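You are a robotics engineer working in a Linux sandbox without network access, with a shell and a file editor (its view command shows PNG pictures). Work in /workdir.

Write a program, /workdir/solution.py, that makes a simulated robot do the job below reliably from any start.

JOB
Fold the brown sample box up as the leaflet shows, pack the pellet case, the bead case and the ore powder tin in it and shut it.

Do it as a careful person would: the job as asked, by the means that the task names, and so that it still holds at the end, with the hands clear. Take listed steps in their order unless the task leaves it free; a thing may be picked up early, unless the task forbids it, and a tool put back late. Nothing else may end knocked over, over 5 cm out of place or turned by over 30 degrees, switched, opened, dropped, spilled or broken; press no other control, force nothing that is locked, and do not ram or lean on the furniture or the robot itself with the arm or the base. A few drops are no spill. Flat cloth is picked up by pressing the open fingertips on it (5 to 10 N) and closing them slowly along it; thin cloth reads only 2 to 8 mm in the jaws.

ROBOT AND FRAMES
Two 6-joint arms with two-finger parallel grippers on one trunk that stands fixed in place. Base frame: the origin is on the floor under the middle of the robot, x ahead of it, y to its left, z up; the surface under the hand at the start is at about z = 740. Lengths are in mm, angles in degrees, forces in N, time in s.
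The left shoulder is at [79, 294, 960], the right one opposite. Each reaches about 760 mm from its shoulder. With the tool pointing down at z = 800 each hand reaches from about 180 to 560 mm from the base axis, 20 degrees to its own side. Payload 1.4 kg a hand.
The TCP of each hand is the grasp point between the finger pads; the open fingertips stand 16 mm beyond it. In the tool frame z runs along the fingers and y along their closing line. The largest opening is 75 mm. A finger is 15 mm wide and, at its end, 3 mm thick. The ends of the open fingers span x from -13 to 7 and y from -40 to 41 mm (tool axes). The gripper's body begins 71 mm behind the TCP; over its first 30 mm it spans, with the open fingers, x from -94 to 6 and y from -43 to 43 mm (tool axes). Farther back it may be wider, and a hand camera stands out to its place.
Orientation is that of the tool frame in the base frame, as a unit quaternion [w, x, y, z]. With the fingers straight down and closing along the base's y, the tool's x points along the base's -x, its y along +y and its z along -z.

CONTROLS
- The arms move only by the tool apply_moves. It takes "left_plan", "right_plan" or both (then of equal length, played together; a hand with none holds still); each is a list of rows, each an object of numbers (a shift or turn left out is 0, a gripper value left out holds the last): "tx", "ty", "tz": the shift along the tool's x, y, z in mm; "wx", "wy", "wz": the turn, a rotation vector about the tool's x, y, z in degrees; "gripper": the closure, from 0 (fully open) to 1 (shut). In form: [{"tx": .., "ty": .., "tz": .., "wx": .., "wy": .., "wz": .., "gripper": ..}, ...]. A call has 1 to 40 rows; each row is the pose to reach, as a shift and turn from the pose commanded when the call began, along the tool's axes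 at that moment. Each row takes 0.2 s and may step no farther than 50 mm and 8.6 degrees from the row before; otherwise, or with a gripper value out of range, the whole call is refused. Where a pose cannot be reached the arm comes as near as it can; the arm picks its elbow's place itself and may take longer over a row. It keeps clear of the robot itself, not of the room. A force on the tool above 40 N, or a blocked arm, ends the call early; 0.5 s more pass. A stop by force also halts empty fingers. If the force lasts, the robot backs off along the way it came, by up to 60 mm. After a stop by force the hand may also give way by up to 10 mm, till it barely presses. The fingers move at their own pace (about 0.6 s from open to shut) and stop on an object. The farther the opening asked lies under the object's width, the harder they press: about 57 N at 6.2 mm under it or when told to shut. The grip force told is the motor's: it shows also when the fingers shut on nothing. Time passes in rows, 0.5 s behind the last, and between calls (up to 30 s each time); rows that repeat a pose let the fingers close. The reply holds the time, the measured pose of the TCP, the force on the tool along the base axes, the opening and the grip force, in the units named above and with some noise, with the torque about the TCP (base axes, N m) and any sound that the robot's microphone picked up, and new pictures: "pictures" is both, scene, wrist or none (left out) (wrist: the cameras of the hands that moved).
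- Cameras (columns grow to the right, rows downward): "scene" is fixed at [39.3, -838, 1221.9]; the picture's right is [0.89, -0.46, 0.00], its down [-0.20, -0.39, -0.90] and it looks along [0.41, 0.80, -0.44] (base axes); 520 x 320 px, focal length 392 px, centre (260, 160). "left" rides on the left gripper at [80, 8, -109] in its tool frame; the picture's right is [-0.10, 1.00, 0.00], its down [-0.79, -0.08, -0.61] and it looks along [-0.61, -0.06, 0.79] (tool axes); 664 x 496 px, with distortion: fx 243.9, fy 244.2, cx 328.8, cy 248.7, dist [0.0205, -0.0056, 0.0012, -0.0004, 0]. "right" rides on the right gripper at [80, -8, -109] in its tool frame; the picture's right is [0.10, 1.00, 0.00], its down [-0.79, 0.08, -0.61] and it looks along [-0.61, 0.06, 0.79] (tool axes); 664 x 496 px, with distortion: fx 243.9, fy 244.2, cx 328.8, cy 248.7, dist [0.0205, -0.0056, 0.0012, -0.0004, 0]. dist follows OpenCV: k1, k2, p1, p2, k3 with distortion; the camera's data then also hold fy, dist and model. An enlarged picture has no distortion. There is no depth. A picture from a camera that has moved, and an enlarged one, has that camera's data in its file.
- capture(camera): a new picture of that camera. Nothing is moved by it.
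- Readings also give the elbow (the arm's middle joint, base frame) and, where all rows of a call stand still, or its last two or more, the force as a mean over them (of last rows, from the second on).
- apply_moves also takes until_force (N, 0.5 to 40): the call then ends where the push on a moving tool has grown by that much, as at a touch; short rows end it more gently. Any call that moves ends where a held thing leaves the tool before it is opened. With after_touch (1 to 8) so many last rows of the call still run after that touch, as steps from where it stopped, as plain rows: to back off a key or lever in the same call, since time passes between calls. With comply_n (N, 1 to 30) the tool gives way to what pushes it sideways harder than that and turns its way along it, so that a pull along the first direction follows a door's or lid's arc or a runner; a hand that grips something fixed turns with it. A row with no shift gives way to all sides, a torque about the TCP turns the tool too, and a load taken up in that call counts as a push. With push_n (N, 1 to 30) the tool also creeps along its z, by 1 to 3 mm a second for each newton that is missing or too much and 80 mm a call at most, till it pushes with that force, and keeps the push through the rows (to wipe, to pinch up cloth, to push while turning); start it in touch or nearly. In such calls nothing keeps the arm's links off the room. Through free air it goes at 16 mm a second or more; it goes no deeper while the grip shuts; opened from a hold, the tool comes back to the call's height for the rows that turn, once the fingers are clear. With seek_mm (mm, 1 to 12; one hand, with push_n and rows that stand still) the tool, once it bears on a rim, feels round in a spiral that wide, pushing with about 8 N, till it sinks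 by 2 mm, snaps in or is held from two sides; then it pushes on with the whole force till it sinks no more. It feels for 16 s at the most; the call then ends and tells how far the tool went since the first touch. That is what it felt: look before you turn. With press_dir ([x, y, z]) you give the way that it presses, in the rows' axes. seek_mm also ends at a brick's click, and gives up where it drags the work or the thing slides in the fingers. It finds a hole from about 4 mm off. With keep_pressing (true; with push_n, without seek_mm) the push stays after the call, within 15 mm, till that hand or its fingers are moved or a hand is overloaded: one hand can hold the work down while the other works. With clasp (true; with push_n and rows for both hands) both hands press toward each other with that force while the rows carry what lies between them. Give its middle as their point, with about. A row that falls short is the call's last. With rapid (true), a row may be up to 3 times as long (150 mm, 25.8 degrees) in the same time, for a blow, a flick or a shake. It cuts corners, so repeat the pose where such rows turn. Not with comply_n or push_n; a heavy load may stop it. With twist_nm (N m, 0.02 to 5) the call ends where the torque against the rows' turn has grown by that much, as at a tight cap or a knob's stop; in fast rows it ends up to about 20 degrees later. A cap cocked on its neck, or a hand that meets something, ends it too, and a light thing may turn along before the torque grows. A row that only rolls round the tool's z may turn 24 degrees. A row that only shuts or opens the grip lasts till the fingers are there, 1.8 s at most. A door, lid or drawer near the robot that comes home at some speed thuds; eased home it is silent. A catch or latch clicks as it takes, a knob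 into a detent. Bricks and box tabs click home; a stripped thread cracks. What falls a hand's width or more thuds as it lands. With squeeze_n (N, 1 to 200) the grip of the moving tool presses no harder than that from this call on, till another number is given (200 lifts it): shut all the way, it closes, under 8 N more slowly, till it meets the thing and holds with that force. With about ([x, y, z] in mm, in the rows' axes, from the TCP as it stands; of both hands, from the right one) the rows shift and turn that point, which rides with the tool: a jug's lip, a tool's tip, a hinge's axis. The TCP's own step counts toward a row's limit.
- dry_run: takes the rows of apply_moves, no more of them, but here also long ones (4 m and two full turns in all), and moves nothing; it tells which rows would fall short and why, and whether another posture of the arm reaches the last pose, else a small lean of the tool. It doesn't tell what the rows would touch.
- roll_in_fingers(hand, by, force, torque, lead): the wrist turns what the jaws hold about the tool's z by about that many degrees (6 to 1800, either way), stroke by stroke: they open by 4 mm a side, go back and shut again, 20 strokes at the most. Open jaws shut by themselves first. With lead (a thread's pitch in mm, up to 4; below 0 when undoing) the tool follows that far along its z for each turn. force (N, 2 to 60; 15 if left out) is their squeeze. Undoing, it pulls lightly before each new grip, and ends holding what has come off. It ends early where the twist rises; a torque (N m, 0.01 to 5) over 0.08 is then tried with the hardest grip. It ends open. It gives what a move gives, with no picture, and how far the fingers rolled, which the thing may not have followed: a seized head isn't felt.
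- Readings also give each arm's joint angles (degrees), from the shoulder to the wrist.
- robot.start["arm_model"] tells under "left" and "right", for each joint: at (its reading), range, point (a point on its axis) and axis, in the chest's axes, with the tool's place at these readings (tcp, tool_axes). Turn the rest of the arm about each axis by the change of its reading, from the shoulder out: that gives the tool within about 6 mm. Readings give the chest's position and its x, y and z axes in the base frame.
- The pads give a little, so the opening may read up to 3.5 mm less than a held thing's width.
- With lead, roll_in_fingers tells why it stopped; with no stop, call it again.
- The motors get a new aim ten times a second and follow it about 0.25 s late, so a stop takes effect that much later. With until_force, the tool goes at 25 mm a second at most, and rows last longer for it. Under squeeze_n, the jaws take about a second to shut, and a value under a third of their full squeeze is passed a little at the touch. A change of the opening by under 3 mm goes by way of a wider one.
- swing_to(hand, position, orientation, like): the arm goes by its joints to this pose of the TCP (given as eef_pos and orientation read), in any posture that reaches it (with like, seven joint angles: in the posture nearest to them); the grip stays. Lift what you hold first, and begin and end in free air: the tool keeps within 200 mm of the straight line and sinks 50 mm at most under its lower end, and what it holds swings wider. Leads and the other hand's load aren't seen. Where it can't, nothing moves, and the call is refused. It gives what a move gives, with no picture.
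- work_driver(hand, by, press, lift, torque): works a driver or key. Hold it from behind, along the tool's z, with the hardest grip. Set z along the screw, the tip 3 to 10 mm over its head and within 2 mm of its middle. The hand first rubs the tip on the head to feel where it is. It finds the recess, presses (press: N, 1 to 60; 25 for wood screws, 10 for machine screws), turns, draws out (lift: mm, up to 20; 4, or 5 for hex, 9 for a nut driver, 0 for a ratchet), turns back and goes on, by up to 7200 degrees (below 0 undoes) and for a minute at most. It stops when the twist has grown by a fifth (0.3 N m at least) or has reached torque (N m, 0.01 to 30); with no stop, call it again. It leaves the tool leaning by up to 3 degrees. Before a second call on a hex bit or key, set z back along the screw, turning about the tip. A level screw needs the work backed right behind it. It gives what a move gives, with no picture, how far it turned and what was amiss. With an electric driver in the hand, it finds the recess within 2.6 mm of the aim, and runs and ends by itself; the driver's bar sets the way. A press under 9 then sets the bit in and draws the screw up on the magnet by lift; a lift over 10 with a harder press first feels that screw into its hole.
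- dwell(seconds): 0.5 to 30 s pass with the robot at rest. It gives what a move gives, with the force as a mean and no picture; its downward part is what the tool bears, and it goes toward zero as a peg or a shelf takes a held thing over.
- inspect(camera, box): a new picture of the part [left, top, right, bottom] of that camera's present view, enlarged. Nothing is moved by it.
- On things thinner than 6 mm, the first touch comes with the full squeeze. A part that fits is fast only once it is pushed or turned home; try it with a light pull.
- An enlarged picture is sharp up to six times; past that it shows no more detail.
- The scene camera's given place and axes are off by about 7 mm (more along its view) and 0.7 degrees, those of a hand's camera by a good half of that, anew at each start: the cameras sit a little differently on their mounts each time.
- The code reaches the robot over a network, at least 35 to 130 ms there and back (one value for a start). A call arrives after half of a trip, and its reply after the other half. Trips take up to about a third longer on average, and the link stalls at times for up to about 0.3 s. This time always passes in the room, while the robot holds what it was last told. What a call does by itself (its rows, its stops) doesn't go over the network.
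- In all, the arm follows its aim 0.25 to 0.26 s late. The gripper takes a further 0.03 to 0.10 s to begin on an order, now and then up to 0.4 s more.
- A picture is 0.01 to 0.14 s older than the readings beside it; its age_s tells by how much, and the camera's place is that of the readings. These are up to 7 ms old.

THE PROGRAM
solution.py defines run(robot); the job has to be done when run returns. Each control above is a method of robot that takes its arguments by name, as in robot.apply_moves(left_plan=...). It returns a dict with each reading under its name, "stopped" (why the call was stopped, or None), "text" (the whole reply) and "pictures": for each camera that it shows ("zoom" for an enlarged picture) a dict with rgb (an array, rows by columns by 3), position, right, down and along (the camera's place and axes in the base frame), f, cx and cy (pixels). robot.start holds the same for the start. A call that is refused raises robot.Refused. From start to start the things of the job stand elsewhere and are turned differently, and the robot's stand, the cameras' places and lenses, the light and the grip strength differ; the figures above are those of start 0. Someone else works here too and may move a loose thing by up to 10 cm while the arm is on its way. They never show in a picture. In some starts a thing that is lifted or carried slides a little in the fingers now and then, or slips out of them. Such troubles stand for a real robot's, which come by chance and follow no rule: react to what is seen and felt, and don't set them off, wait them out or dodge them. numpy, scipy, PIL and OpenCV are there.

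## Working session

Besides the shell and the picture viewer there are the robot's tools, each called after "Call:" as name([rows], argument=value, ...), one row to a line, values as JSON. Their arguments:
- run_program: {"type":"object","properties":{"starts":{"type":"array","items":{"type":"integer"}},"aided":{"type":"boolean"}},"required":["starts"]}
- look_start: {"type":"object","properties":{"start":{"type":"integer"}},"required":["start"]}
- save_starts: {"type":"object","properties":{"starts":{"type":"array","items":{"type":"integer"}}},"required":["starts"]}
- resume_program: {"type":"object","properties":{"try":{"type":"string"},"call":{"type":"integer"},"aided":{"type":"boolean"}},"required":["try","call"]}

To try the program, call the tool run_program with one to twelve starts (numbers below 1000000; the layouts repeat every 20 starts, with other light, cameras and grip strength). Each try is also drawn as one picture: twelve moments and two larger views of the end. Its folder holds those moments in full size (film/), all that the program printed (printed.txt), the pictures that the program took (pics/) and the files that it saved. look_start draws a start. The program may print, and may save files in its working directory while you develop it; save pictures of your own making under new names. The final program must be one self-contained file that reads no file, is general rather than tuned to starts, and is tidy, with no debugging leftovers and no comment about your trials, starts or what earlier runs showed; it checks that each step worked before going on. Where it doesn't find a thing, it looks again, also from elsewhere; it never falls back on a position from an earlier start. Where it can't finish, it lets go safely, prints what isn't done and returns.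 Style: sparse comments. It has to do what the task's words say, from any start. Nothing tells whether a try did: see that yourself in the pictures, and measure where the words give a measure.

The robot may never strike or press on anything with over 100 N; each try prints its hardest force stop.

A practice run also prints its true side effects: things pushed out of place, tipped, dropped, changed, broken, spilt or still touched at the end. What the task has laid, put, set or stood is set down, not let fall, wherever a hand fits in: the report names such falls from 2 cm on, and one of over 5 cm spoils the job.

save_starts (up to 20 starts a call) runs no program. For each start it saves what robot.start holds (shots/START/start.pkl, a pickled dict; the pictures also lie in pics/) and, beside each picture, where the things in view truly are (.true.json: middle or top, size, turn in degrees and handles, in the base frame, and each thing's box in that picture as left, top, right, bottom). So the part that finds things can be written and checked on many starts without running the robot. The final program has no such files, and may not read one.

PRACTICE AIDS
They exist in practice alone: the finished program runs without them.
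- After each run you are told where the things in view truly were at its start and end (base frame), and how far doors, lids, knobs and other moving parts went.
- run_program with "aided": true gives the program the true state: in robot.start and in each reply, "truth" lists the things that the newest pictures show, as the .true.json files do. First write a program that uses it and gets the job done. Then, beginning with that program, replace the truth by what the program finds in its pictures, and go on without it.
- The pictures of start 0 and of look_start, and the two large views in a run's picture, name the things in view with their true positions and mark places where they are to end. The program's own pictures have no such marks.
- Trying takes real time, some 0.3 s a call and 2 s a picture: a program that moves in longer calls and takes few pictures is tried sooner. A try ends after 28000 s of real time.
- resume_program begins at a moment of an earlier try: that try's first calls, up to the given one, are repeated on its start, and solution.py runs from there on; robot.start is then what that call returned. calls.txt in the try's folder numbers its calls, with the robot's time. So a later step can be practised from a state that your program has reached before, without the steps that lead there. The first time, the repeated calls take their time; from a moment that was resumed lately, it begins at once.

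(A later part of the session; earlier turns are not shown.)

```bash
cd /workdir && cp -r src src_067 2>/dev/null; python3 tools/sum.py 067 | cut -c1-220 | head -120
```

```text
067_start41 
 clear_room #20 t30 507.5 -120. 740. ]: slide, 
 raise_sides #55 t98: FS=0, FS=16, FS=74, slide, NS=1, NS=19, NS=70, 
 fold_ears #110 t211: NFE=-0, NFE=76, NS=71, NFE=75(37) NBE=-0, NBE=89, NS=71 NFE=75(58), slide, FBE=-1, FBE=88 NFE=75(59), FS=74, slide, FFE=-1, FFE=77, FS=74, 
 fold_front #193 t362: FS=74, fold_, front=46 top=24(19) FFE=78(85), fold_, 
 raise_lid_rim #231 t444: flap=0, flap=18, flap=73, slide, FW=0, FW=18, FW=73, FW=93, slide, NW=1, NW=8, NW=20, NW=70, NW=92, 
 raise_back #338 t666: raise, back=25 lid=-3, 
 pack #354 t709: pell, pell[-33, 38], pack, bead, bead[-2, -35], pack, ore!#384 e[-7, 2], ore[38, 32], pack, pell[-34, 32], bead[-2, -35], ore[39, 31], 
 shut_lid #396 t789: back=90 lid=89(94) flap=73(86), measu, <PRINT The box is folded, packed and shut.> <END 09:10:04>
067_start43 
 clear_room #20 t28 664.5 -155. 740. ]: slide, slide, 
 raise_sides #64 t112: FS=0, FS=17, FS=74, slide, NS=21(0), NS=0, NS=18, NS=70, 
 fold_ears #128 t237: NFE=0, NFE=76, NS=70, slide, NFE=75(51) NBE=-0, NBE=88, NS=70 NFE=75(58), slide, FBE=-1 NFE=75(59), FBE=88, FS=74, FFE=-1, FFE=77, FS=74, 
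 fold_front #209 t384: FS=74, fold_, front=46 top=16(21) FFE=79(86), <#238 roll_over:1309 >>  ['left hand out of reach, approached as far as the arm can: row 1 (row 1: joint 6 at its end (1 is at the shoulder); short by 
 fold_front #240 t447: top=48(54) inner=44(34) FS=74 FBE=87( ... <PRINT  the inner wall has not locked over the ears.> 
 fold_front #274 t523: FS=74, front=49 FFE=79(87), front=52  ... <PRINT  the inner wall has not locked over the ears.> 
 fold_front #308 t593: fold_, top=49(40) inner=45(3), front= ... <PRINT  the inner wall has not locked over the ears.> 
 fold_front #350 t683: fold_, front=50, <#362 roll_over:1304 ... <PRINT  an arm was held up.> 
 fold_front #364 t705: fold_, inner=45(5), front=47 top=41, 
067_start44 
 clear_room #20 t29 662.5 -125. 740. ]: slide, slide, 
 raise_sides #64 t114: FS=0, FS=17, FS=74, slide, NS=9(1), NS=13(7), NS=19, NS=70, 
 fold_ears #128 t240: NFE=0, NFE=74, NS=70, NFE=74(50) NBE=-0, NBE=88, NS=69 NFE=74(57), slide, FBE=-1, FBE=88 NFE=74(58), FS=74, FFE=-1, FFE=76, FS=75, 
 fold_front #202 t371: FS=75, fold_, front=46 top=12(17) FFE=78(86), fold_, 
 raise_lid_rim #244 t463: flap=0, flap=17, flap=73, FW=0, FW=18, FW=73, FW=93, slide, NW=1, NW=10, NW=22, NW=70, NW=93, 
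 raise_back #342 t666: slide, raise, back=28 lid=-5, 
 pack #367 t727: pell, pell[-32, 40], pack, bead, bead, bead, bead[1, -36], pack, ore, ore[36, 32], pack, pell[-33, 34], bead[1, -35], ore[35, 32], 
 shut_lid #420 t825: back=90 lid=89(94) flap=73(86), measu, <PRINT The box is folded, packed and shut.> <END 09:10:16>
067_start45 
 clear_room #20 t28 664.5 -165. 740. ]: pell!#23 e[-7, -1], pell!#30 e[-7, -2], slide, 
 raise_sides #65 t112: FS=0, FS=16, FS=74, slide, NS=1, NS=8, NS=19, NS=69, 
 fold_ears #129 t237: NFE=0, NFE=76, NS=69, NFE=77(55) NBE=0, NBE=88, NS=68 NFE=77(58), slide, FBE=-1, FBE=88 NFE=77(59), FS=74, FFE=-1, FFE=78, FS=74, 
 fold_front #202 t364: FS=74, slide, fold_, front=46 top=20 FFE=79(86), fold_, 
 raise_lid_rim #252 t472: flap=0, flap=17, flap=73, FW=1, FW=18, FW=73, FW=93, slide, NW=1, NW=10, NW=22, NW=69, NW=93, 
 raise_back #349 t671: slide, raise, back=26 lid=-5, 
 pack #374 t732: pell!#377 e[-7, 0], pell[-34, 36], pack, bead!#391 e[-9, 5], <PRINT  the left hand does not hold the bead case.> 
 pack #396 t774: bead!#401 e[-11, 7], bead!#406 e[-12, 7], b
 shut_lid #473 t907: back=90 lid=92 flap=73(88), lid=92, <PRINT The box is folded, packed and shut.> <END 09:11:11>
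067_start46 
 clear_room #26 t48 497.5 -125. 740. ]: slide, 
 raise_sides #60 t109: FS=0, FS=17, FS=74, slide, NS=1, NS=18, NS=71, 
 fold_ears #115 t222: NFE=0, NFE=76, NS=71, NFE=78(42) NBE=0, NBE=89, NS=71 NFE=78(58), slide, FBE=-1, FBE=88 NFE=78(59), FS=74, slide, FFE=-1, FFE=77, FS=74, 
 fold_front #196 t369: FS=74, fold_, front=46 top=20 FFE=78(86), fold_, 
 raise_lid_rim #234 t452: flap=0, flap=17, flap=73, slide, FW=0, FW=18, FW=72, FW=93, slide, NW=1, NW=17, NW=70, NW=93, 
 raise_back #335 t662: slide, raise, back=25 lid=-2, 
 pack #361 t724: pell, pell[-33, 38], pack, bead, bead[11, -43], pack, ore, ore, ore, ore[34, 33], pack, pell[-33, 33], bead[12, -44], ore[35, 31], 
 shut_lid #409 t815: back=89 lid=94 flap=72(86), lid=94, <PRINT The box is folded, packed and shut.> <END 09:09:53>
067_start47 
 clear_room #20 t30 529.5 -275. 740. ]: pell, pell, bead, bead, ore, ore, slide, 
 raise_sides #88 t164: slide, FS=0, FS=11, FS=24, FS=73, slide, NS=1, NS=17, NS=28, NS=71, 
 fold_ears #169 t331: NFE=0, NFE=75, NS=71, NFE=75(37) NBE=0, NBE=89, NS=69 NFE=75(57), slide, FBE=-1, FBE=83(89) NFE=75(58), FS=73, FFE=-1, FFE=77, FS=73, 
 fold_front #243 t466: FS=73, fold_, front=46 top=16 FFE=79(86), fold_, 
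 raise_lid_rim #281 t551: flap=0, flap=16, flap=73, FW=0, FW=17, FW=29, FW=71, slide, FW=71, FW=93, slide, NW=0, NW=18, NW=70, NW=92, 
 raise_back #391 t787: raise, back=25 lid=-2, 
 pack #407 t831: pell, pell[-34, 36], pack, bead, bead[0, -35], pack, ore, ore[38, 35], pack, pell[-37, 32], bead[0, -33], ore[38, 33], 
 shut_lid #451 t912: back=89 lid=94 flap=72(86), lid=89(94) FBE=83(90), <PRINT The box is folded, packed and shut.> <END 09:11:42>
067_start50 
 clear_room #20 t30 552.5 -125. 740. ]: slide, 
 raise_sides #55 t98: FS=0, FS=17, FS=73, NS=1, NS=18, NS=71, 
 fold_ears #101 t194: NFE=0, NFE=77, NS=71, NFE=77(50) NBE=0, NBE=88, NS=71 NFE=77(59), FBE=-1, FBE=89, FS=74, FFE=-1 NFE=77(60), FFE=77, FS=74, 
 fold_front #166 t304: FS=74, fold_, front=46 top=21 FFE=80(86), fold_, 
 raise_lid_rim #204 t387: flap=0, flap=17, flap=73, FW=1, FW=17, FW=29, FW=70, FW=93, slide, NW=1, NW=17, NW=71, NW=92, 
 raise_back #302 t594: raise, back=28 lid=-5, 
 pack #318 t637: pell, pell[-34, 38], pack, bead, bead[-1, -34], pack, ore, ore[39, 35], pack, pell[-33, 32], bead[0, -33], ore[39, 33], 
 shut_lid #360 t717: back=89 lid=94 flap=72(86), lid=89(94), <PRINT The box is folded, packed and shut.> <END 09:08:47>
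067_start54 
 clear_room #20 t33 597.5 -230. 740. ]: bead, bead, ore, ore, slide, 
 raise_sides #75 t139: slide, FS=0, FS=12, FS=74, NS=1, NS=18, NS=71, 
 fold_ears #128 t252: NFE=-0, NFE=76, NS=71, NFE=75(46) NBE=0, NBE=89, NS=70 NFE=75(59), FBE=-1, FBE=88, FS=74, FFE=-1, FFE=78, FS=74, 
 fold_front #193 t364: FS=74, fold_, front=46 top=18, fold_, 
 raise_lid_rim #231 t447: flap=0, flap=17, flap=73, FW=1, FW=18, FW=30, FW=63, FW=66, FW=66, slide, FW=66, FW=78, FW=78, slide, FW=78, FW=94, slide, NW=1, NW=8, NW=23, NW=71, NW=92, 
 raise_back #381 t758: raise, back=25 lid=-2, 
 pack #397 t802: pell, pell[-37, 34], pack, bead, bead[-1, -40], pack, ore, ore[36, 34], pack, pell[-39, 30], bead[-1, -40], ore[36, 31], 
 shut_lid #439 t879: back=89 lid=89(94) flap=72(86), measu, <PRINT The box is folded, packed and shut.> <END 09:11:00>
067_start55 
 clear_room #20 t29 592.5 -135. 740. ]: ore, ore, slide, 
 raise_sides #65 t112: slide, FS=0, FS=17, FS=74, NS=1, NS=18, NS=70, 
 fold_ears #120 t225: NFE=0, NFE=75, NS=71, NFE=75(49) NBE=-0, NBE=89, NS=69 NFE=75(57), FBE=-1, FBE=88 NFE=75(58), FS=74, FFE=-1, FFE=77, FS=74, 
 fold_front #185 t336: FS=74, fold_, front=46 top=12(17) FFE=78(86), fold_, 
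 raise_lid_rim #223 t417: flap=0, flap=17, flap=74, FW=1, FW=17, FW=29, FW=71, FW=93, slide, NW=0, NW=7, NW=22, NW=70, NW=92, 
 raise_back #329 t636: raise, back=27 lid=-4, 
 pack #345 t679: pell, pell[-34, 36], pack, bead, bead[0, -34], pack, ore, ore[40, 34], pack, pell[-35, 32], bead[0, -33], ore[37, 33], 
 shut_lid #387 t760: back=89 lid=89(94) flap=73(86), lid=94, <PRINT The box is folded, packed and shut.> <END 09:09:32>
067_start56 
 clear_room #26 t46 507.5 -225. 740. ]: bead, bead, ore, ore, slide, slide, 
 raise_sides #92 t166: FS=0, FS=16, FS=74, slide, NS=1, NS=17, NS=71, 
 fold_ears #147 t279: NFE=0, NFE=75, NS=71, NFE=75(53) NBE=-0, NBE=88, NS=71 NFE=75(58), slide, FBE=-1, FBE=83(88), FS=74, FFE=-1, FFE=77, FS=74, 
 fold_front #221 t410: FS=74, fold_, front=46 top=21, fold_, 
 raise_lid_rim #264 t503: flap=0, flap=18, flap=73, slide, FW=1, FW=18, FW=72, FW=92, slide, NW=1, NW=18, NW=70, NW=93, 
 raise_back #365 t711: raise, back=24 lid=-1, 
 pack #381 t754: pell, pell[-32, 38], pack, bead, bead[0, -36], pack, ore, ore[39, 32], pack, pell[-33, 32], bead[0, -36], ore[37, 31], 
 shut_lid #424 t832: back=90 lid=89(94) flap=72(86), lid=94, <PRINT The box is folded, packed and shut.> <END 09:10:37>
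067_start57 
 clear_room #20 t29 522.5 -130. 740. ]: slide, 
 raise_sides #55 t96: FS=0, FS=16, FS=73, slide, NS=8(1), NS=3, NS=18, NS=71, 
 fold_ears #117 t221: NFE=0, NFE=76, NS=71, NFE=75(48) NBE=-0, NBE=88, NS=71 NFE=75(59), slide, FBE=-1, FBE=82(87), FS=74, FFE=-1, FFE=77, FS=74, 
 fold_front #190 t347: FS=74, slide, fold_, front=46 top=23 FFE=79(86), fold_, 
 raise_lid_rim #240 t454: flap=0, flap=17, flap=73, slide, FW=0, FW=18, FW=73, FW=94, slide, NW=1, NW=9, NW=22, NW=70, NW=93, 
 raise_back #348 t670: raise, back=25 lid=-1, 
 pack #364 t713: pell, pell[-32, 39], pack, bead, bead[3, -37], pack, ore, ore, ore, ore[37, 35], pack, pell[-31, 32], bead[0, -35], ore[35, 34], 
 shut_lid #419 t814: <PRINT  the right hand cannot reach [ 423. -427.  901.].> 
 shut_lid #424 t824: back=26 lid=-3, <PRINT  the right hand  ... <PRINT  the right hand cannot reach [ 423. -428.  900.].> 
 shut_lid #432 t838: back=26 lid=-3, <PRINT  the right hand  ... <PRINT  the right hand cannot reach [ 422. -429.  901.].> 
 shut_lid #440 t851: back=27 lid=-4, <PRINT  the right hand  ... <PRINT  the right hand cannot reach [ 422. -430.  903.].> 
 shut_lid #448 t865: back=26 lid=-1, <PRINT  the right hand  ... <PRINT  the right hand cannot reach [ 422. -431.  902.].> 
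 shut_lid #456 t878: back=25 lid=-2, <ine 379, in swing> <ra
067_start59 
 clear_room #20 t33 624.5 -275. 740. ]: pell, pell, bead, bead, slide, slide, 
 raise_sides #85 t156: FS=0, FS=5, FS=20, FS=73, NS=1, NS=18, NS=70, 
 fold_ears #139 t268: NFE=0, NFE=76, NS=70, NFE=75(40) NBE=0, NBE=89, NS=70 NFE=75(59), FBE=-1, FBE=88, FS=73, FFE=-1, FFE=76, FS=74, 
 fold_front #204 t380: FS=74, fold_, front=46 top=14(19) FFE=79(86), fold_, 
 raise_lid_rim #246 t472: flap=0, flap=17, flap=73, FW=0, FW=18, FW=72, FW=92, NW=1, NW=8, NW=20, NW=70, NW=92, 
 raise_back #335 t657: raise, back=27 lid=-5, 
 pack #351 t701: pell, pell[-34, 36], pack, bead, bead[-2, -36], pack, ore, ore, ore, ore[35, 29], pack, pell[-36, 32], bead[-1, -36], ore[36, 29], 
 shut_lid #404 t795: back=89 lid=94 flap=72(86), lid=94, <PRINT The box is folded, packed and shut.> <END 09:09:38>
```

```bash
cd /workdir && cat src/f_fold.py
```

```text
def cos(degrees):
    return np.cos(np.radians(degrees))


def sin(degrees):
    return np.sin(np.radians(degrees))


BLANK_Y, BOX_Y = -135.0, -96.0  # where both hands reach the box, before and after its front is up
# For each step: the least and the greatest x of the box's middle, its least distance from the leaflet, and its y.
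PLACES = {"far side": (345, 405, 158, BLANK_Y), "near side": (364, 420, 125, BLANK_Y), "near ears": (355, 425, 125, BLANK_Y),
          "far ears": (350, 403, 157, BLANK_Y), "inner": (350, 408, 143, BOX_Y), "flap": (350, 420, 130, BOX_Y),
          "far wing": (345, 412, 154, BOX_Y), "near wing": (372, 425, 118, BOX_Y), "back": (375, 412, 108, BOX_Y)}
PRISED = 55  # a panel that rests at this angle has been creased past upright
EAR_REST = {"back": 76, "front": 64}


class Jaws:
    """Waypoints for a hand that closes across a crease, given by the place of its inner fingertip."""

    def __init__(self, job, hand, name, along=0.0, lean=0.0):
        self.frame = job.box @ flat_crease(name) @ pose(p=(0, along, -CARD / 2))
        outward = self.frame[:3, 3] - job.arms[hand].chain.points[0]
        yaw = 90 * np.sign((job.box[:3, 1] if "wing" in name else outward) @ self.frame[:3, 1])
        self.R = aim(yaw, lean)

    def at(self, inside, height, tilt, span, width=None, press=0.0, share=1.0, pull=0.0):
        """share: 1 if the inner finger alone bears the press, 0 if both bear it alike."""
        lean = about(Y, -tilt)
        half = lean @ X * span / 2
        T = self.frame @ pose(lean @ self.R, vec(-inside, 0, height) + half)
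        force = self.frame[:3, :3] @ (pull, 0, -press)
        return Way(T, width, force, np.cross(force, self.frame[:3, :3] @ half * share / 1000))


class Folder(Bench):
    def place(self, step):
        """The range of x, and the y, where the box has to lie for a step."""
        nearest, farthest, room, y = PLACES[step]
        front = np.percentile(GRID[self.table][:, 0], 1)
        nearest = max(nearest, front + 90 if "near" in step else min(385, front + 72))
        return nearest, min(max(farthest, nearest + 18), self.leaflet[0] - room), y

    def straddle(self, name, inside, tilt, span, inward=0.0):
        """Sets the open right hand down across a crease, its inner finger just touching the card."""
        jaws = Jaws(self, "right", name)
        self.go("right", [jaws.at(inside, self.edge(name)[1] + 18, tilt, span, span), jaws.at(inside, 13, tilt, span)])
        self.go("right", [jaws.at(inside + inward, 11, tilt, span), jaws.at(inside + inward, CARD, tilt, span, press=1)], speed=14)
        return jaws

    def edge(self, name):
        """How far a panel's free edge lies outside its crease, and how high."""
        length = (np.subtract(PANELS[name][3], PANELS[name][1]) @ PANELS[name][2]).max()
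        return length * cos(self.angles[name]), length * max(0, sin(self.angles[name]))

    def prise(self, name):
        """Bends a panel up: the inner finger stands in the crease, and the edge sticks to the outer pad while the hand tilts."""
        out, up = self.edge(name)
        length, bite, level = np.hypot(out, up), min(up + 1, 42), -3.5 if up < 10 else -1
        jaws = self.straddle(name, 7, level, out + 16)

        def stage(tilt, span, press):
            climbed = np.linspace(0, length - bite, 100)  # the inner fingertip's way up the panel
            lead = np.degrees(np.arcsin(np.minimum(bite / (length - climbed), 1)))
            k = np.abs((length - climbed) * cos(lead) - span).argmin()
            turned = tilt + lead[k]
            return jaws.at(-climbed[k] * cos(turned), CARD + climbed[k] * sin(turned), tilt, span, 0, press, pull=-press / 6)
        pinch = [jaws.at(7, CARD, level, out + 16, press=9), jaws.at(2, CARD, level, out, out, 9, share=0.7, pull=-1)]
        self.go("right", pinch, hold=3, squeeze_n=7.5)
        self.go("right", [stage(tilt, out, press) for tilt, press in ((0, 17), (12, 17), (22, 17), (32, 15), (42, 11))], speed=40, squeeze_n=14)
        span = self.arms["right"].width
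        if bite < 13 or abs(span - out) > 8 or self.arms["right"].grip_force < 3:
            return self.go("right", [jaws.at(10, CARD + 2, 42, 74, 74), jaws.at(10, CARD + 4, 42, 74), jaws.at(10, 70, 0, 74)], speed=80)
        tilt = 40 if "near" in name else 47
        ways = [stage(min(tilt, 42), span, 6) for span in np.linspace(span, 0, max(2, int(span / 4.5) + 1))[1:]]
        self.go("right", ways[0])
        bent = stage(tilt, 0, 6)
        bent.moment -= 0.2 * jaws.frame[:3, 1]
        self.go("right", ways + [bent], speed=80, squeeze_n=200)
        self.go("right", [stage(20, 0, 4), stage(-10, 0, 3)], speed=70)
        self.go("right", [Way(stage(-10, 0, 0).T, 40)] * 2 + [jaws.at(15, 70, 0, 74, 74)], speed=80)

    def curl(self, name):
        """Folds an upright panel over toward the inner finger, which holds the box down, and presses it flat."""
        inside = min(72 - self.edge(name)[0], 60)
        jaws = self.straddle(name, inside - 10, 1, 74, inward=10)
        over = [jaws.at(inside, CARD, min(28, 5 * k), span, span, press=19, pull=-k / 12)
                for k, span in enumerate(np.linspace(74, inside - 33, 12))]
        flat = jaws.at(inside, CARD, 0, inside - 33, press=19, share=0, pull=-1)
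        self.go("right", over + [flat], squeeze_n=50, hold=1)
        self.go("right", over[::-2] + [jaws.at(inside, CARD, 0, 74, 74), jaws.at(inside - 12, 20, 0, 74), jaws.at(inside - 15, 70, 0, 74)], speed=80)

    def measure_panel(self, name, inside=10, again=False):
        """A leaning panel is best seen from over its crease, an upright one from farther inside."""
        self.rise("right", height=68)
        self.body.swing(right=Jaws(self, "right", name).at(inside, 72, 0, 74, 74))
        self.observe("right", name)
        if (self.angles[name] > 78) != (inside > 50) and not again:
            self.measure_panel(name, 122 - inside, True)

    def stand_up(self, name, least=PRISED):
        """Works a side, wing or flap until it rests at that angle or more."""
        for stroke in range(12):
            if self.angles[name] < least and (self.settle(*self.place(name), slack=6 * bool(stroke)) or not stroke):
                self.measure_panel(name)
            if self.angles[name] < PRISED:
                self.prise(name)
                self.measure_panel(name)
            elif self.angles[name] < least:
                self.curl(name)
                self.measure_panel(name, inside=112)
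            else:
                return
        raise Trouble(f"the {name} does not stay up")

    def raise_sides(self):
        self.travel(PARKED["left"])
        for name in ("far side", "near side"):
            self.stand_up(name)

    def hold_side(self, hand, side, v, slant=6):
        """Clamps a side between the pads and presses it on the table, the hand leaning back from the box's middle."""
        u = SIDES[side]
        R = about(Y, slant * u) @ aim(-90 * np.sign(v), 45)
        loose, held = 85 + 50 * cos(self.angles[side + " side"]), 84.5 + 24 * sin(slant)
        self.body.swing(**{hand: self.at((u * loose, v, 75), R, 52)})
        self.go(hand, self.at((u * loose, v, 24), R), speed=80)
        self.go(hand, [self.at((u * (loose + held) / 2, v, 24), R, 0), self.at((u * held, v, 24), R)], hold=1, squeeze_n=200)
        self.check_grip(hand, f"{side} side")
        self.go(hand, self.at((u * held, v, 24), R, force=-12 * Z))
        self.angles[side + " side"] = 90.0 - slant

    def check_grip(self, hand, what, least=1.0, most=5.0):
        if not least < self.arms[hand].width < most:
            self.go(hand, self.arms[hand].way, hold=2)
        if not least < self.arms[hand].width < most:
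            raise Trouble(f"the {hand} hand does not hold the {what}")

    def release_side(self, hand, side):
        way = self.arms[hand].way
        self.go(hand, [way.moved(), way.moved(self.box[:3, :3] @ (SIDES[side] * 14, 0, 5), 52)], hold=1)
        self.rise(hand)

    def fold_ear(self, hand, side, end, angle):
        name, u, v = f"{side} {end} ear", SIDES[side], ENDS[end]
        R = aim(-90 * v, 42)

        def behind(turned, gap=5.0, up=0.0, push=0.0):
            T = folded({**self.angles, name: turned})[name]
            return self.at(apply(T, (u * 112, v * 130, CARD / 2 - gap)) + up * Z, R, 0, push * T[:3, 2])
        self.observe(hand, name)
        for _ in range(3):
            first = self.angles[name]
            self.go(hand, [behind(first, 18, 55), behind(first, 18)], speed=100)
            self.go(hand, [behind(turned, push=turned / 110) for turned in np.linspace(first, angle, 11)], speed=55)
            self.go(hand, [behind(angle - 35), behind(angle - 70, 12), behind(angle - 70, 12, 50)], speed=80)
            self.observe(hand, name)
            if self.angles[name] >= EAR_REST[end]:
                return
        raise Trouble(f"the {name} does not stay in")

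    def fold_ears(self):
        for side, end in (("near", "front"), ("near", "back"), ("far", "back"), ("far", "front")):
            holder, pusher, v, angle = ("left", "right", 55, 168) if end == "back" else ("right", "left", -30, 145)
            if self.angles[f"{side} {end} ear"] < EAR_REST[end] - 3:
                self.settle(*self.place(side + " ears"), slack=4)
                self.rise(*HANDS)
                self.body.swing(**{pusher: self.at((0, ENDS[end] * 150, 85), aim(-90 * ENDS[end], 42), 0)})
                self.hold_side(holder, side, v)
                self.fold_ear(pusher, side, end, angle)
                self.release_side(holder, side)
                self.observe(pusher, side + " side")

    def raise_front(self):
        """The right hand tips the box so that the left can grip the inner wall, crease it and pull the front wall up by it."""
        jaws = Jaws(self, "left", "front", along=-12, lean=16)
        held, lift = self.arms["right"].way, max(0, 1 - self.angles["front"] / 18) * Z

        def pushing(front, top, span, push):
            inner = front + top
            out, up = 53.3 * cos(front) + 40 * cos(inner) + 2 * sin(inner), 53.3 * sin(front) + 40 * sin(inner) - 2 * cos(inner)
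            return jaws.at(-out, up + CARD / 2, min(inner - 90, 0), -span, span, -push * cos(inner), pull=-push * sin(inner))
        self.rise("left", height=95)
        self.body.swing(left=jaws.at(-140, 70, -45, -50, 50))
        self.body.move(left=jaws.at(-140, 13, -45, -50), right=held.moved(30 * lift), speed=80)
        self.body.move(left=jaws.at(-95, 13, -45, -50), right=held.moved(52 * lift))
        self.body.move(left=jaws.at(-86, 33, -45, -50, press=-1, pull=-1), right=held.moved(25 * lift))
        upright = self.box @ hinge((84.4, 0, CARD / 2), Y, -6) @ inverse(self.box) @ held.T
        self.go("right", [held.moved(), Way(upright, force=held.force)])
        closing = [jaws.at(-93 * cos(front), 93 * sin(front), -45, -span, span, press=-1, pull=-1)
                   for front, span in ((26, 40), (31, 30), (36, 20), (41, 10), (44, 0))]
        self.angles["front"] = 15.0
        self.go("left", closing, hold=2, squeeze_n=200)
        self.check_grip("left", "inner wall")
        self.go("left", [pushing(front, 8, 0, 1.7) for front in (50, 63, 76, 88)])
        self.go("left", [pushing(90, top, min(30, top), 3.5) for top in (12, 24, 36, 48, 60, 70)])
        self.go("left", [pushing(88, 55, 30, 1), pushing(65, 42, 30, 0), pushing(42, 25, 30, 0)])
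        self.rise("left", height=115)
        self.angles.update({"front": 45.0, "top": 23.0, "inner": 1.0, "far side": 89.0})

    def roll_over(self):
        """One finger rolls the inner wall over the ears; the other holds the near side upright, then backs the front wall."""
        def at(front, rolled, u, lean, tilt, swivel, span, push, hold=0.0):
            top = min(rolled, 90)
            tip = apply(folded({"front": front, "top": top, "inner": rolled - top})["inner"], (u, 188, -1)) - 5 * cos(swivel) * Y
            R = about(Z, -swivel) @ about(Y, -tilt)
            force = push * vec(0, -sin(front + rolled), cos(front + rolled))
            way = self.at(tip - R @ X * span / 2, R @ aim(-90, lean), span, force + hold * X)
            way.moment = self.box[:3, :3] @ np.cross(R @ X * span / 2000, force)
            return way
        front, rolled = self.angles["front"], self.angles["top"] + self.angles["inner"]
        first = at(front, rolled, -42, 45, 18, 0, 74, 0)
        raising = [((front + 90) / 2, rolled + 13, -42, 36, 23, 0, 74, 1.5), (90, max(52, rolled + 10), -42, 26, 23, 0, 74, 2.5),
                   (90, max(64, rolled), -42, 22, 24, 0, 74, 3)]
        rolling = [(90, 72, -28, 18, 26, 0, 64, 3.2, 3), (90, 88, -28, 12, 16, 0, 60, 3.5, 2.5), (90, 108, -28, 6, 4, 0, 60, 4.5, 2.5),
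                   (90, 122, -30, 4, 0, 8, 74, 4.5), (90, 126, -30, 2, 0, 45, 74, 4.5), (90, 130, -28, 0, 0, 78, 60, 4.5),
                   (90, 140, -24, 0, 0, 78, 38, 4)]
        outside = first.moved(32 * self.box[:3, 1])
        self.body.swing(left=outside.moved(45 * Z))
        self.go("left", [outside, first] + [at(*stage) for stage in raising], speed=80)
        self.angles.update(front=50.0, top=50.0, inner=45.0)  # as they spring back unless the tabs catch
        self.go("left", [at(front, max(least, rolled), *rest) for front, least, *rest in rolling], speed=70)
        deep, pinch, clicks = at(90, 158, -18, 0, 0, 78, 30, 0), at(90, 172, -18, 0, 0, 78, 14, 0).moved(width=0), self.body.clicks
        for press in (6, 10, 12):
            self.go("left", [deep, deep.moved(force=-press * Z)], hold=1)
            self.go("left", pinch, hold=5, squeeze_n=200)
            self.go("left", pinch.moved(force=-14 * Z), hold=2, squeeze_n=8)
            self.go("left", [pinch, pinch.moved(width=20), pinch.moved(width=30)], hold=1)
            if self.body.clicks >= clicks + 2:
                self.note_locked()
                break
        self.go("left", pinch.moved(width=44), hold=1)
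        self.rise("left", height=100)

    def note_locked(self):
        self.locked = True
        self.angles.update({name: 90.0 for name in HINGES if "side" in name or "front" in name}, top=80.0, inner=99.0)

    def fold_front(self):
        if self.locked:
            return
        self.travel(self.vantage("left"))
        self.observe("left", "far side")
        flat = self.angles["front"] + self.angles["top"] < 30
        self.settle(*self.place("far ears" if flat else "inner"), slack=4)
        self.hold_side("right", "far", -30, slant=6 * flat)
        if flat:
            self.observe("left")
            self.raise_front()
            held, shift = self.arms["right"].way, vec(max(0, PLACES["inner"][0] + 4 - self.box[0, 3]), BOX_Y - self.box[1, 3], 0)
            self.go("right", [held.moved(), held.moved(shift), held.moved(shift, force=held.force)])
            self.box = pose(p=shift) @ self.box
        self.body.swing(left=self.vantage("left"))
        self.observe("left", "front", "top")
        self.roll_over()
        self.release_side("right", "far")
        self.body.swing(left=self.vantage("left"))
        if not self.locked:
            self.observe("left", "front", "near side", "far side")
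            if min(self.angles["front"], self.angles["near side"]) < 84:
                raise Trouble("the inner wall has not locked over the ears")
            self.note_locked()
        self.observe("left")

    def raise_lid_rim(self):
        self.body.swing(left=PARKED["left"])
        self.stand_up("flap")  # creased no farther, so that it presses on the inner wall and holds the lid
        self.stand_up("far wing", 88)
        self.stand_up("near wing", 88)

    def raise_back(self):
        """Lifts the lid by its flap until the back wall stands against the sides."""
        self.settle(*self.place("back"))
        self.hold_side("left", "near", 35, slant=-1)
        self.observe("right")
        jaws, flap = Jaws(self, "right", "flap", along=-10, lean=31), self.angles["flap"]

        def holding(back, width=None, out=0.0):
            bent = min(flap, 142 - back)
            frames = folded({"back": back * 0.87, "lid": back * 0.13, "flap": bent})
            _, v, z = apply(frames["flap"], (0, -336 - out, CARD / 2))
            return jaws.at(v + 310, z, back + bent - 90, 0, width, pull=-back / 100)
        self.body.swing(right=holding(0, 36, 55))
        self.go("right", [holding(0), holding(0, 0)], hold=2, squeeze_n=200)
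        self.check_grip("right", "flap")
        self.go("right", [holding(back) for back in range(9, 100, 10)], speed=90)
        self.go("right", [holding(back) for back in (80, 70, 55)] + [holding(55, 50)] * 2 + [holding(50, 50, 50)], speed=90)
        self.angles.update(back=24.0, lid=-2.0, flap=flap - 3)
        self.body.swing(right=PARKED["right"])
        self.release_side("left", "near")
        self.body.swing(left=self.vantage("left"))
        self.observe("left", "back", "lid")
        if self.angles["back"] < 17:
            raise Trouble("the back wall has not come up")

    def hold_front(self):
        jaws = Jaws(self, "left", "front", along=-28, lean=14)
        self.travel(jaws.at(23, 90, 0, 40, 40))
        self.go("left", [jaws.at(23, 39, 0, 40), jaws.at(3, 39, 0, 0, 0)], hold=2, squeeze_n=200)
        self.check_grip("left", "front wall", 5, 13)
        return jaws

    def slide(self, goal):
        """Once the lid is off the table, the box is drawn by its front wall."""
        if self.angles["back"] < 12:
            return super().slide(goal)
        self.hold_front()
        there = Way(goal @ inverse(self.box) @ self.arms["left"].way.T)
        self.go("left", [there, there, there.moved(width=40)], hold=2)
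        self.box = goal
        self.travel(self.vantage("left"))
        self.observe("left")

    def behind_lid(self, turned, gap=4.0, push=0.0):
        back = min(turned - self.angles["lid"], 90)
        T = folded({"back": back, "lid": turned - back})["lid"]
        R = aim(-20, np.interp(turned, (40, 90, 180), (62, 52, 42)), 70)
        return self.at(apply(T, (20, np.interp(turned, (20, 60, 180), (-298, -285, -280)), -gap)), R, 0, push * T[:3, 2])

    def push_lid_over(self):
        """The right hand pushes the lid; the left holds the front wall, then backs it, then tucks the flap in."""
        def tucking(lid, flap, gap=1.0):
            _, v, z = apply(folded({"back": 90, "lid": lid, "flap": flap})["flap"], (0, -339, -gap))
            return jaws.at(89.3 - v, z, -50, 0, 0, pull=min(0, self.angles["flap"] - flap) / 18)
        jaws, right, behind = self.hold_front(), self.arms["right"], self.behind_lid
        self.go("left", jaws.at(3, 39, 0, 0, press=6))
        first = self.angles["back"] + self.angles["lid"]
        start, waiting = behind(first, 25).moved(-45 * self.box[:3, 1]), jaws.at(-38, 100, -50, 0, 0)
        self.body.swing(right=start.moved(100 * Z))
        self.go("right", [start, behind(first, 25)])
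        self.go("right", [behind(turned, 6, 0.8) for turned in np.linspace(first, 108, 9)], speed=90)
        self.go("left", [jaws.at(3, 39, 0, 0), jaws.at(-2, 42, -5, -18, 18), jaws.at(-2, 44, -20, -28, 28),
                         jaws.at(-2, 46, -45, -28, pull=-0.7)])
        self.go("right", [behind(turned, push=1.2) for turned in (120, 132, 145)])
        self.go("left", [jaws.at(-12, 50, -45, -28), jaws.at(-18, 75, -50, -28), waiting])
        for flap in (110, 118, 126):
            self.go("right", behind(160, push=1.2))
            if apart(right.tip(), right.way.T)[0] > 18:
                break
            self.go("left", [tucking(70, 40, 10), tucking(70, 70, 4), tucking(70, 90), tucking(71, flap)])
            self.body.move(left=tucking(78, flap - 2), right=behind(170, push=1.5), speed=30)
            self.go("left", [jaws.at(-20, 80, -50, 0), waiting])
            self.go("right", [behind(180, 2, 2), behind(180, 2, 5)])
            if right.tip()[2, 3] < TABLE + 63:
                break
        self.go("right", [behind(180, 2), behind(172, 2), behind(150, 2), behind(135, 10)], speed=40)

    def measure_lid(self):
        """From the front one sees whether the lid has sprung open, from behind whether it is right down."""
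        self.body.swing(left=self.vantage("left"), right=PARKED["right"])
        self.observe("left", "back", "lid")
        if self.angles["back"] > 80:
            self.body.swing(left=PARKED["left"], right=self.at((0, -215, 100), aim(20, 25, 90), 0))
            self.observe("right", "lid")
        return self.angles["back"] + self.angles["lid"]

    def shut_lid(self):
        if not self.attempt or self.measure_lid() < 135:
            self.settle(*self.place("back"), slack=15)
            self.push_lid_over()
        for push in (5, 8, 11):
            turned = self.measure_lid()
            if turned > 175:
                return self.body.swing(**PARKED)
            if turned < 135:
                break
            above = self.behind_lid(turned, 40)
            self.body.swing(right=above)
            self.go("right", [self.behind_lid(180, 2, 2), self.behind_lid(180, 2, push), above], speed=40)
        raise Trouble("the lid is not shut")
```

```bash
cd /workdir && grep -n "" runs/067_start43/out.txt | sed -n '/fold_front/,$p' | cut -c1-420 | head -90
```

```text
37:== fold_front #209 t384 09:00:29 
38:#213 t391 fold_front:1327 l [ 391.6 -146.6   -1.2] e [ 17.6 -20.6  -2.2]  s0.98 d1.2 FS=73(74) NFE=75(59)
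39:#219 t398 fold_front:1332 l [ 397.9 -146.8   -1.1] e [ 18.9 -21.8  -2.1]  s0.98 d1.1 NFE=75(59)
40:#233 t426 fold_front:1338 l [390.1 -92.7  -1.1] e [ 14.1 -16.7  -2.1]  s0.99 d1.2 front=48(46) top=16(21) FFE=79(86)
41:   #237 roll_over:1309 >> stopped in row 5 (left hand): the held thing left the tool; the commanded pose is now the measured one []
42:   #238 roll_over:1309 >>  ['left hand out of reach, approached as far as the arm can: row 1 (row 1: joint 6 at its end (1 is at the shoulder); short by 31.0 mm and 6.0 degrees)']
43:PRINT While locking the front wall: an arm was held up.
44:== fold_front #240 t447 09:01:54 
45:#243 t456 fold_front:1327 l [393.9 -89.    0.4] e [ 14.9 -17.   -2.6]  s0.97 d1.2 top=48(54) inner=44(34) FS=74(74) FBE=87(69)
46:#250 t464 fold_front:1338 l [397.6 -88.9   0.4] e [ 14.6 -17.9  -2.6]  s0.96 d1.2 front=50(50) top=43(54) inner=45(34) FFE=79(88) FBE=87(69)
47:#272 t520 fold_front:1343 l [407.  -89.9  -1.1] e [ 15.  -16.9  -2.1]  s0.96 d1.1 front=51(51) top=49(43) inner=45(25) FS=66(74) FBE=87(69) NS=60(60)
48:PRINT While locking the front wall: the inner wall has not locked over the ears.
49:== fold_front #274 t523 09:03:36 
50:#277 t526 fold_front:1327 l [406.7 -90.3  -0.9] e [ 14.7 -17.3  -1.9]  s0.95 d1.2 top=49(43) inner=45(25) FS=72(74) FBE=87(69)
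51:#284 t534 fold_front:1338 l [408.7 -90.5  -1.1] e [ 14.7 -17.5  -2.1]  s0.93 d1.2 front=51(49) top=32(43) inner=45(25) FFE=79(87) FBE=87(69)
52:#306 t590 fold_front:1343 l [ 415.7 -100.6    0.4] e [ 14.7 -18.6  -2.6]  s0.96 d1.1 front=52(52) top=50(41) inner=45(4) FS=67(73) FBE=87(69) NS=60(60)
53:PRINT While locking the front wall: the inner wall has not locked over the ears.
54:== fold_front #308 t593 09:05:32 
55:#311 t596 fold_front:1327 l [ 416.7 -101.9    0.6] e [ 15.7 -19.9  -2.4]  s0.95 d1.2 top=49(41) inner=45(4) FS=66(73) FBE=87(69)
56:#319 t612 slide:1057 r [398.3 -94.2   0.2] e [ 11.3 -14.2  -1.8]  s0.98 d1.6 top=49(40) inner=45(3) FBE=87(69)
57:#326 t624 fold_front:1338 l [397.6 -98.4   0. ] e [ 13.6 -16.4  -2. ]  s0.93 d1.2 front=47(48) top=44(40) inner=45(3) FFE=79(87) FBE=87(69)
58:#348 t680 fold_front:1343 l [ 409.9 -107.4   -0.4] e [ 14.9 -17.4  -2.4]  s0.96 d1.1 front=52(52) top=50(43) inner=45(6) FS=67(74) FBE=87(70) NS=54(54)
59:PRINT While locking the front wall: the inner wall has not locked over the ears.
60:== fold_front #350 t683 09:07:58 
61:#353 t686 fold_front:1327 l [ 410.4 -110.    -0.2] e [ 15.4 -20.   -2.2]  s0.96 d1.2 top=49(43) inner=45(6) FS=67(74) FBE=86(70)
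62:#360 t694 fold_front:1338 l [ 412.6 -112.    -0.2] e [ 15.6 -22.   -2.2]  s0.95 d1.3 front=48(50) top=53(43) inner=45(6) FFE=79(87) FBE=86(70)
63:   #362 roll_over:1304 >> stopped in row 10 (left hand): the force on the tool passed its limit at 40 N (the readings are from after the stop); th []
64:PRINT While locking the front wall: an arm was held up.
65:== fold_front #364 t705 09:08:30 
66:#367 t711 fold_front:1327 l [ 418.9 -136.3    4.4] e [ 14.9 -22.3  -1.6]  s0.97 d1.3 top=53(43) inner=45(6) FS=66(74) FBE=86(70)
67:#376 t729 slide:1057 r [ 398.5 -101.4    2.6] e [ 11.5 -14.4  -1.4]  s0.98 d1.6 top=53(41) inner=45(5) FBE=86(70)
68:#383 t741 fold_front:1338 l [ 397.2 -107.     2.6] e [ 13.2 -18.   -2.4]  s0.94 d1.3 front=46(47) top=44(41) inner=45(5) FFE=79(87) FBE=86(70)
69:#405 t796 fold_front:1343 l [ 396.3 -107.3    3.4] e [ 14.3 -17.3  -1.6]  s0.65 d1.3 front=87(19) top=50(42) inner=45(11) FS=71(74) FBE=86(70) NS=64(63) NFE=76(87)
70:#405 t796 fold_front:1343 l [ 396.5 -107.3    3.3] e [ 14.5 -17.3  -1.7]  s0.98 d1.3 front=25(19) top=-1(42) inner=49(11) FS=71(74) FFE=78(77) FBE=79(70) NS=64(63) NFE=88(87) NBE=86(87)
71:.py", line 1345, in fold_front
72:    raise Trouble("the inner wall has not locked over the ears")
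73:<run_path>.Trouble: the inner wall has not locked over the ears
74:
75:   #406 run:1640 PEEK box 382,-90,5 t0 front=19 top=42 inner=11 FS=74 FFE=77 FBE=70 NS=63 NFE=87 NBE=87
```

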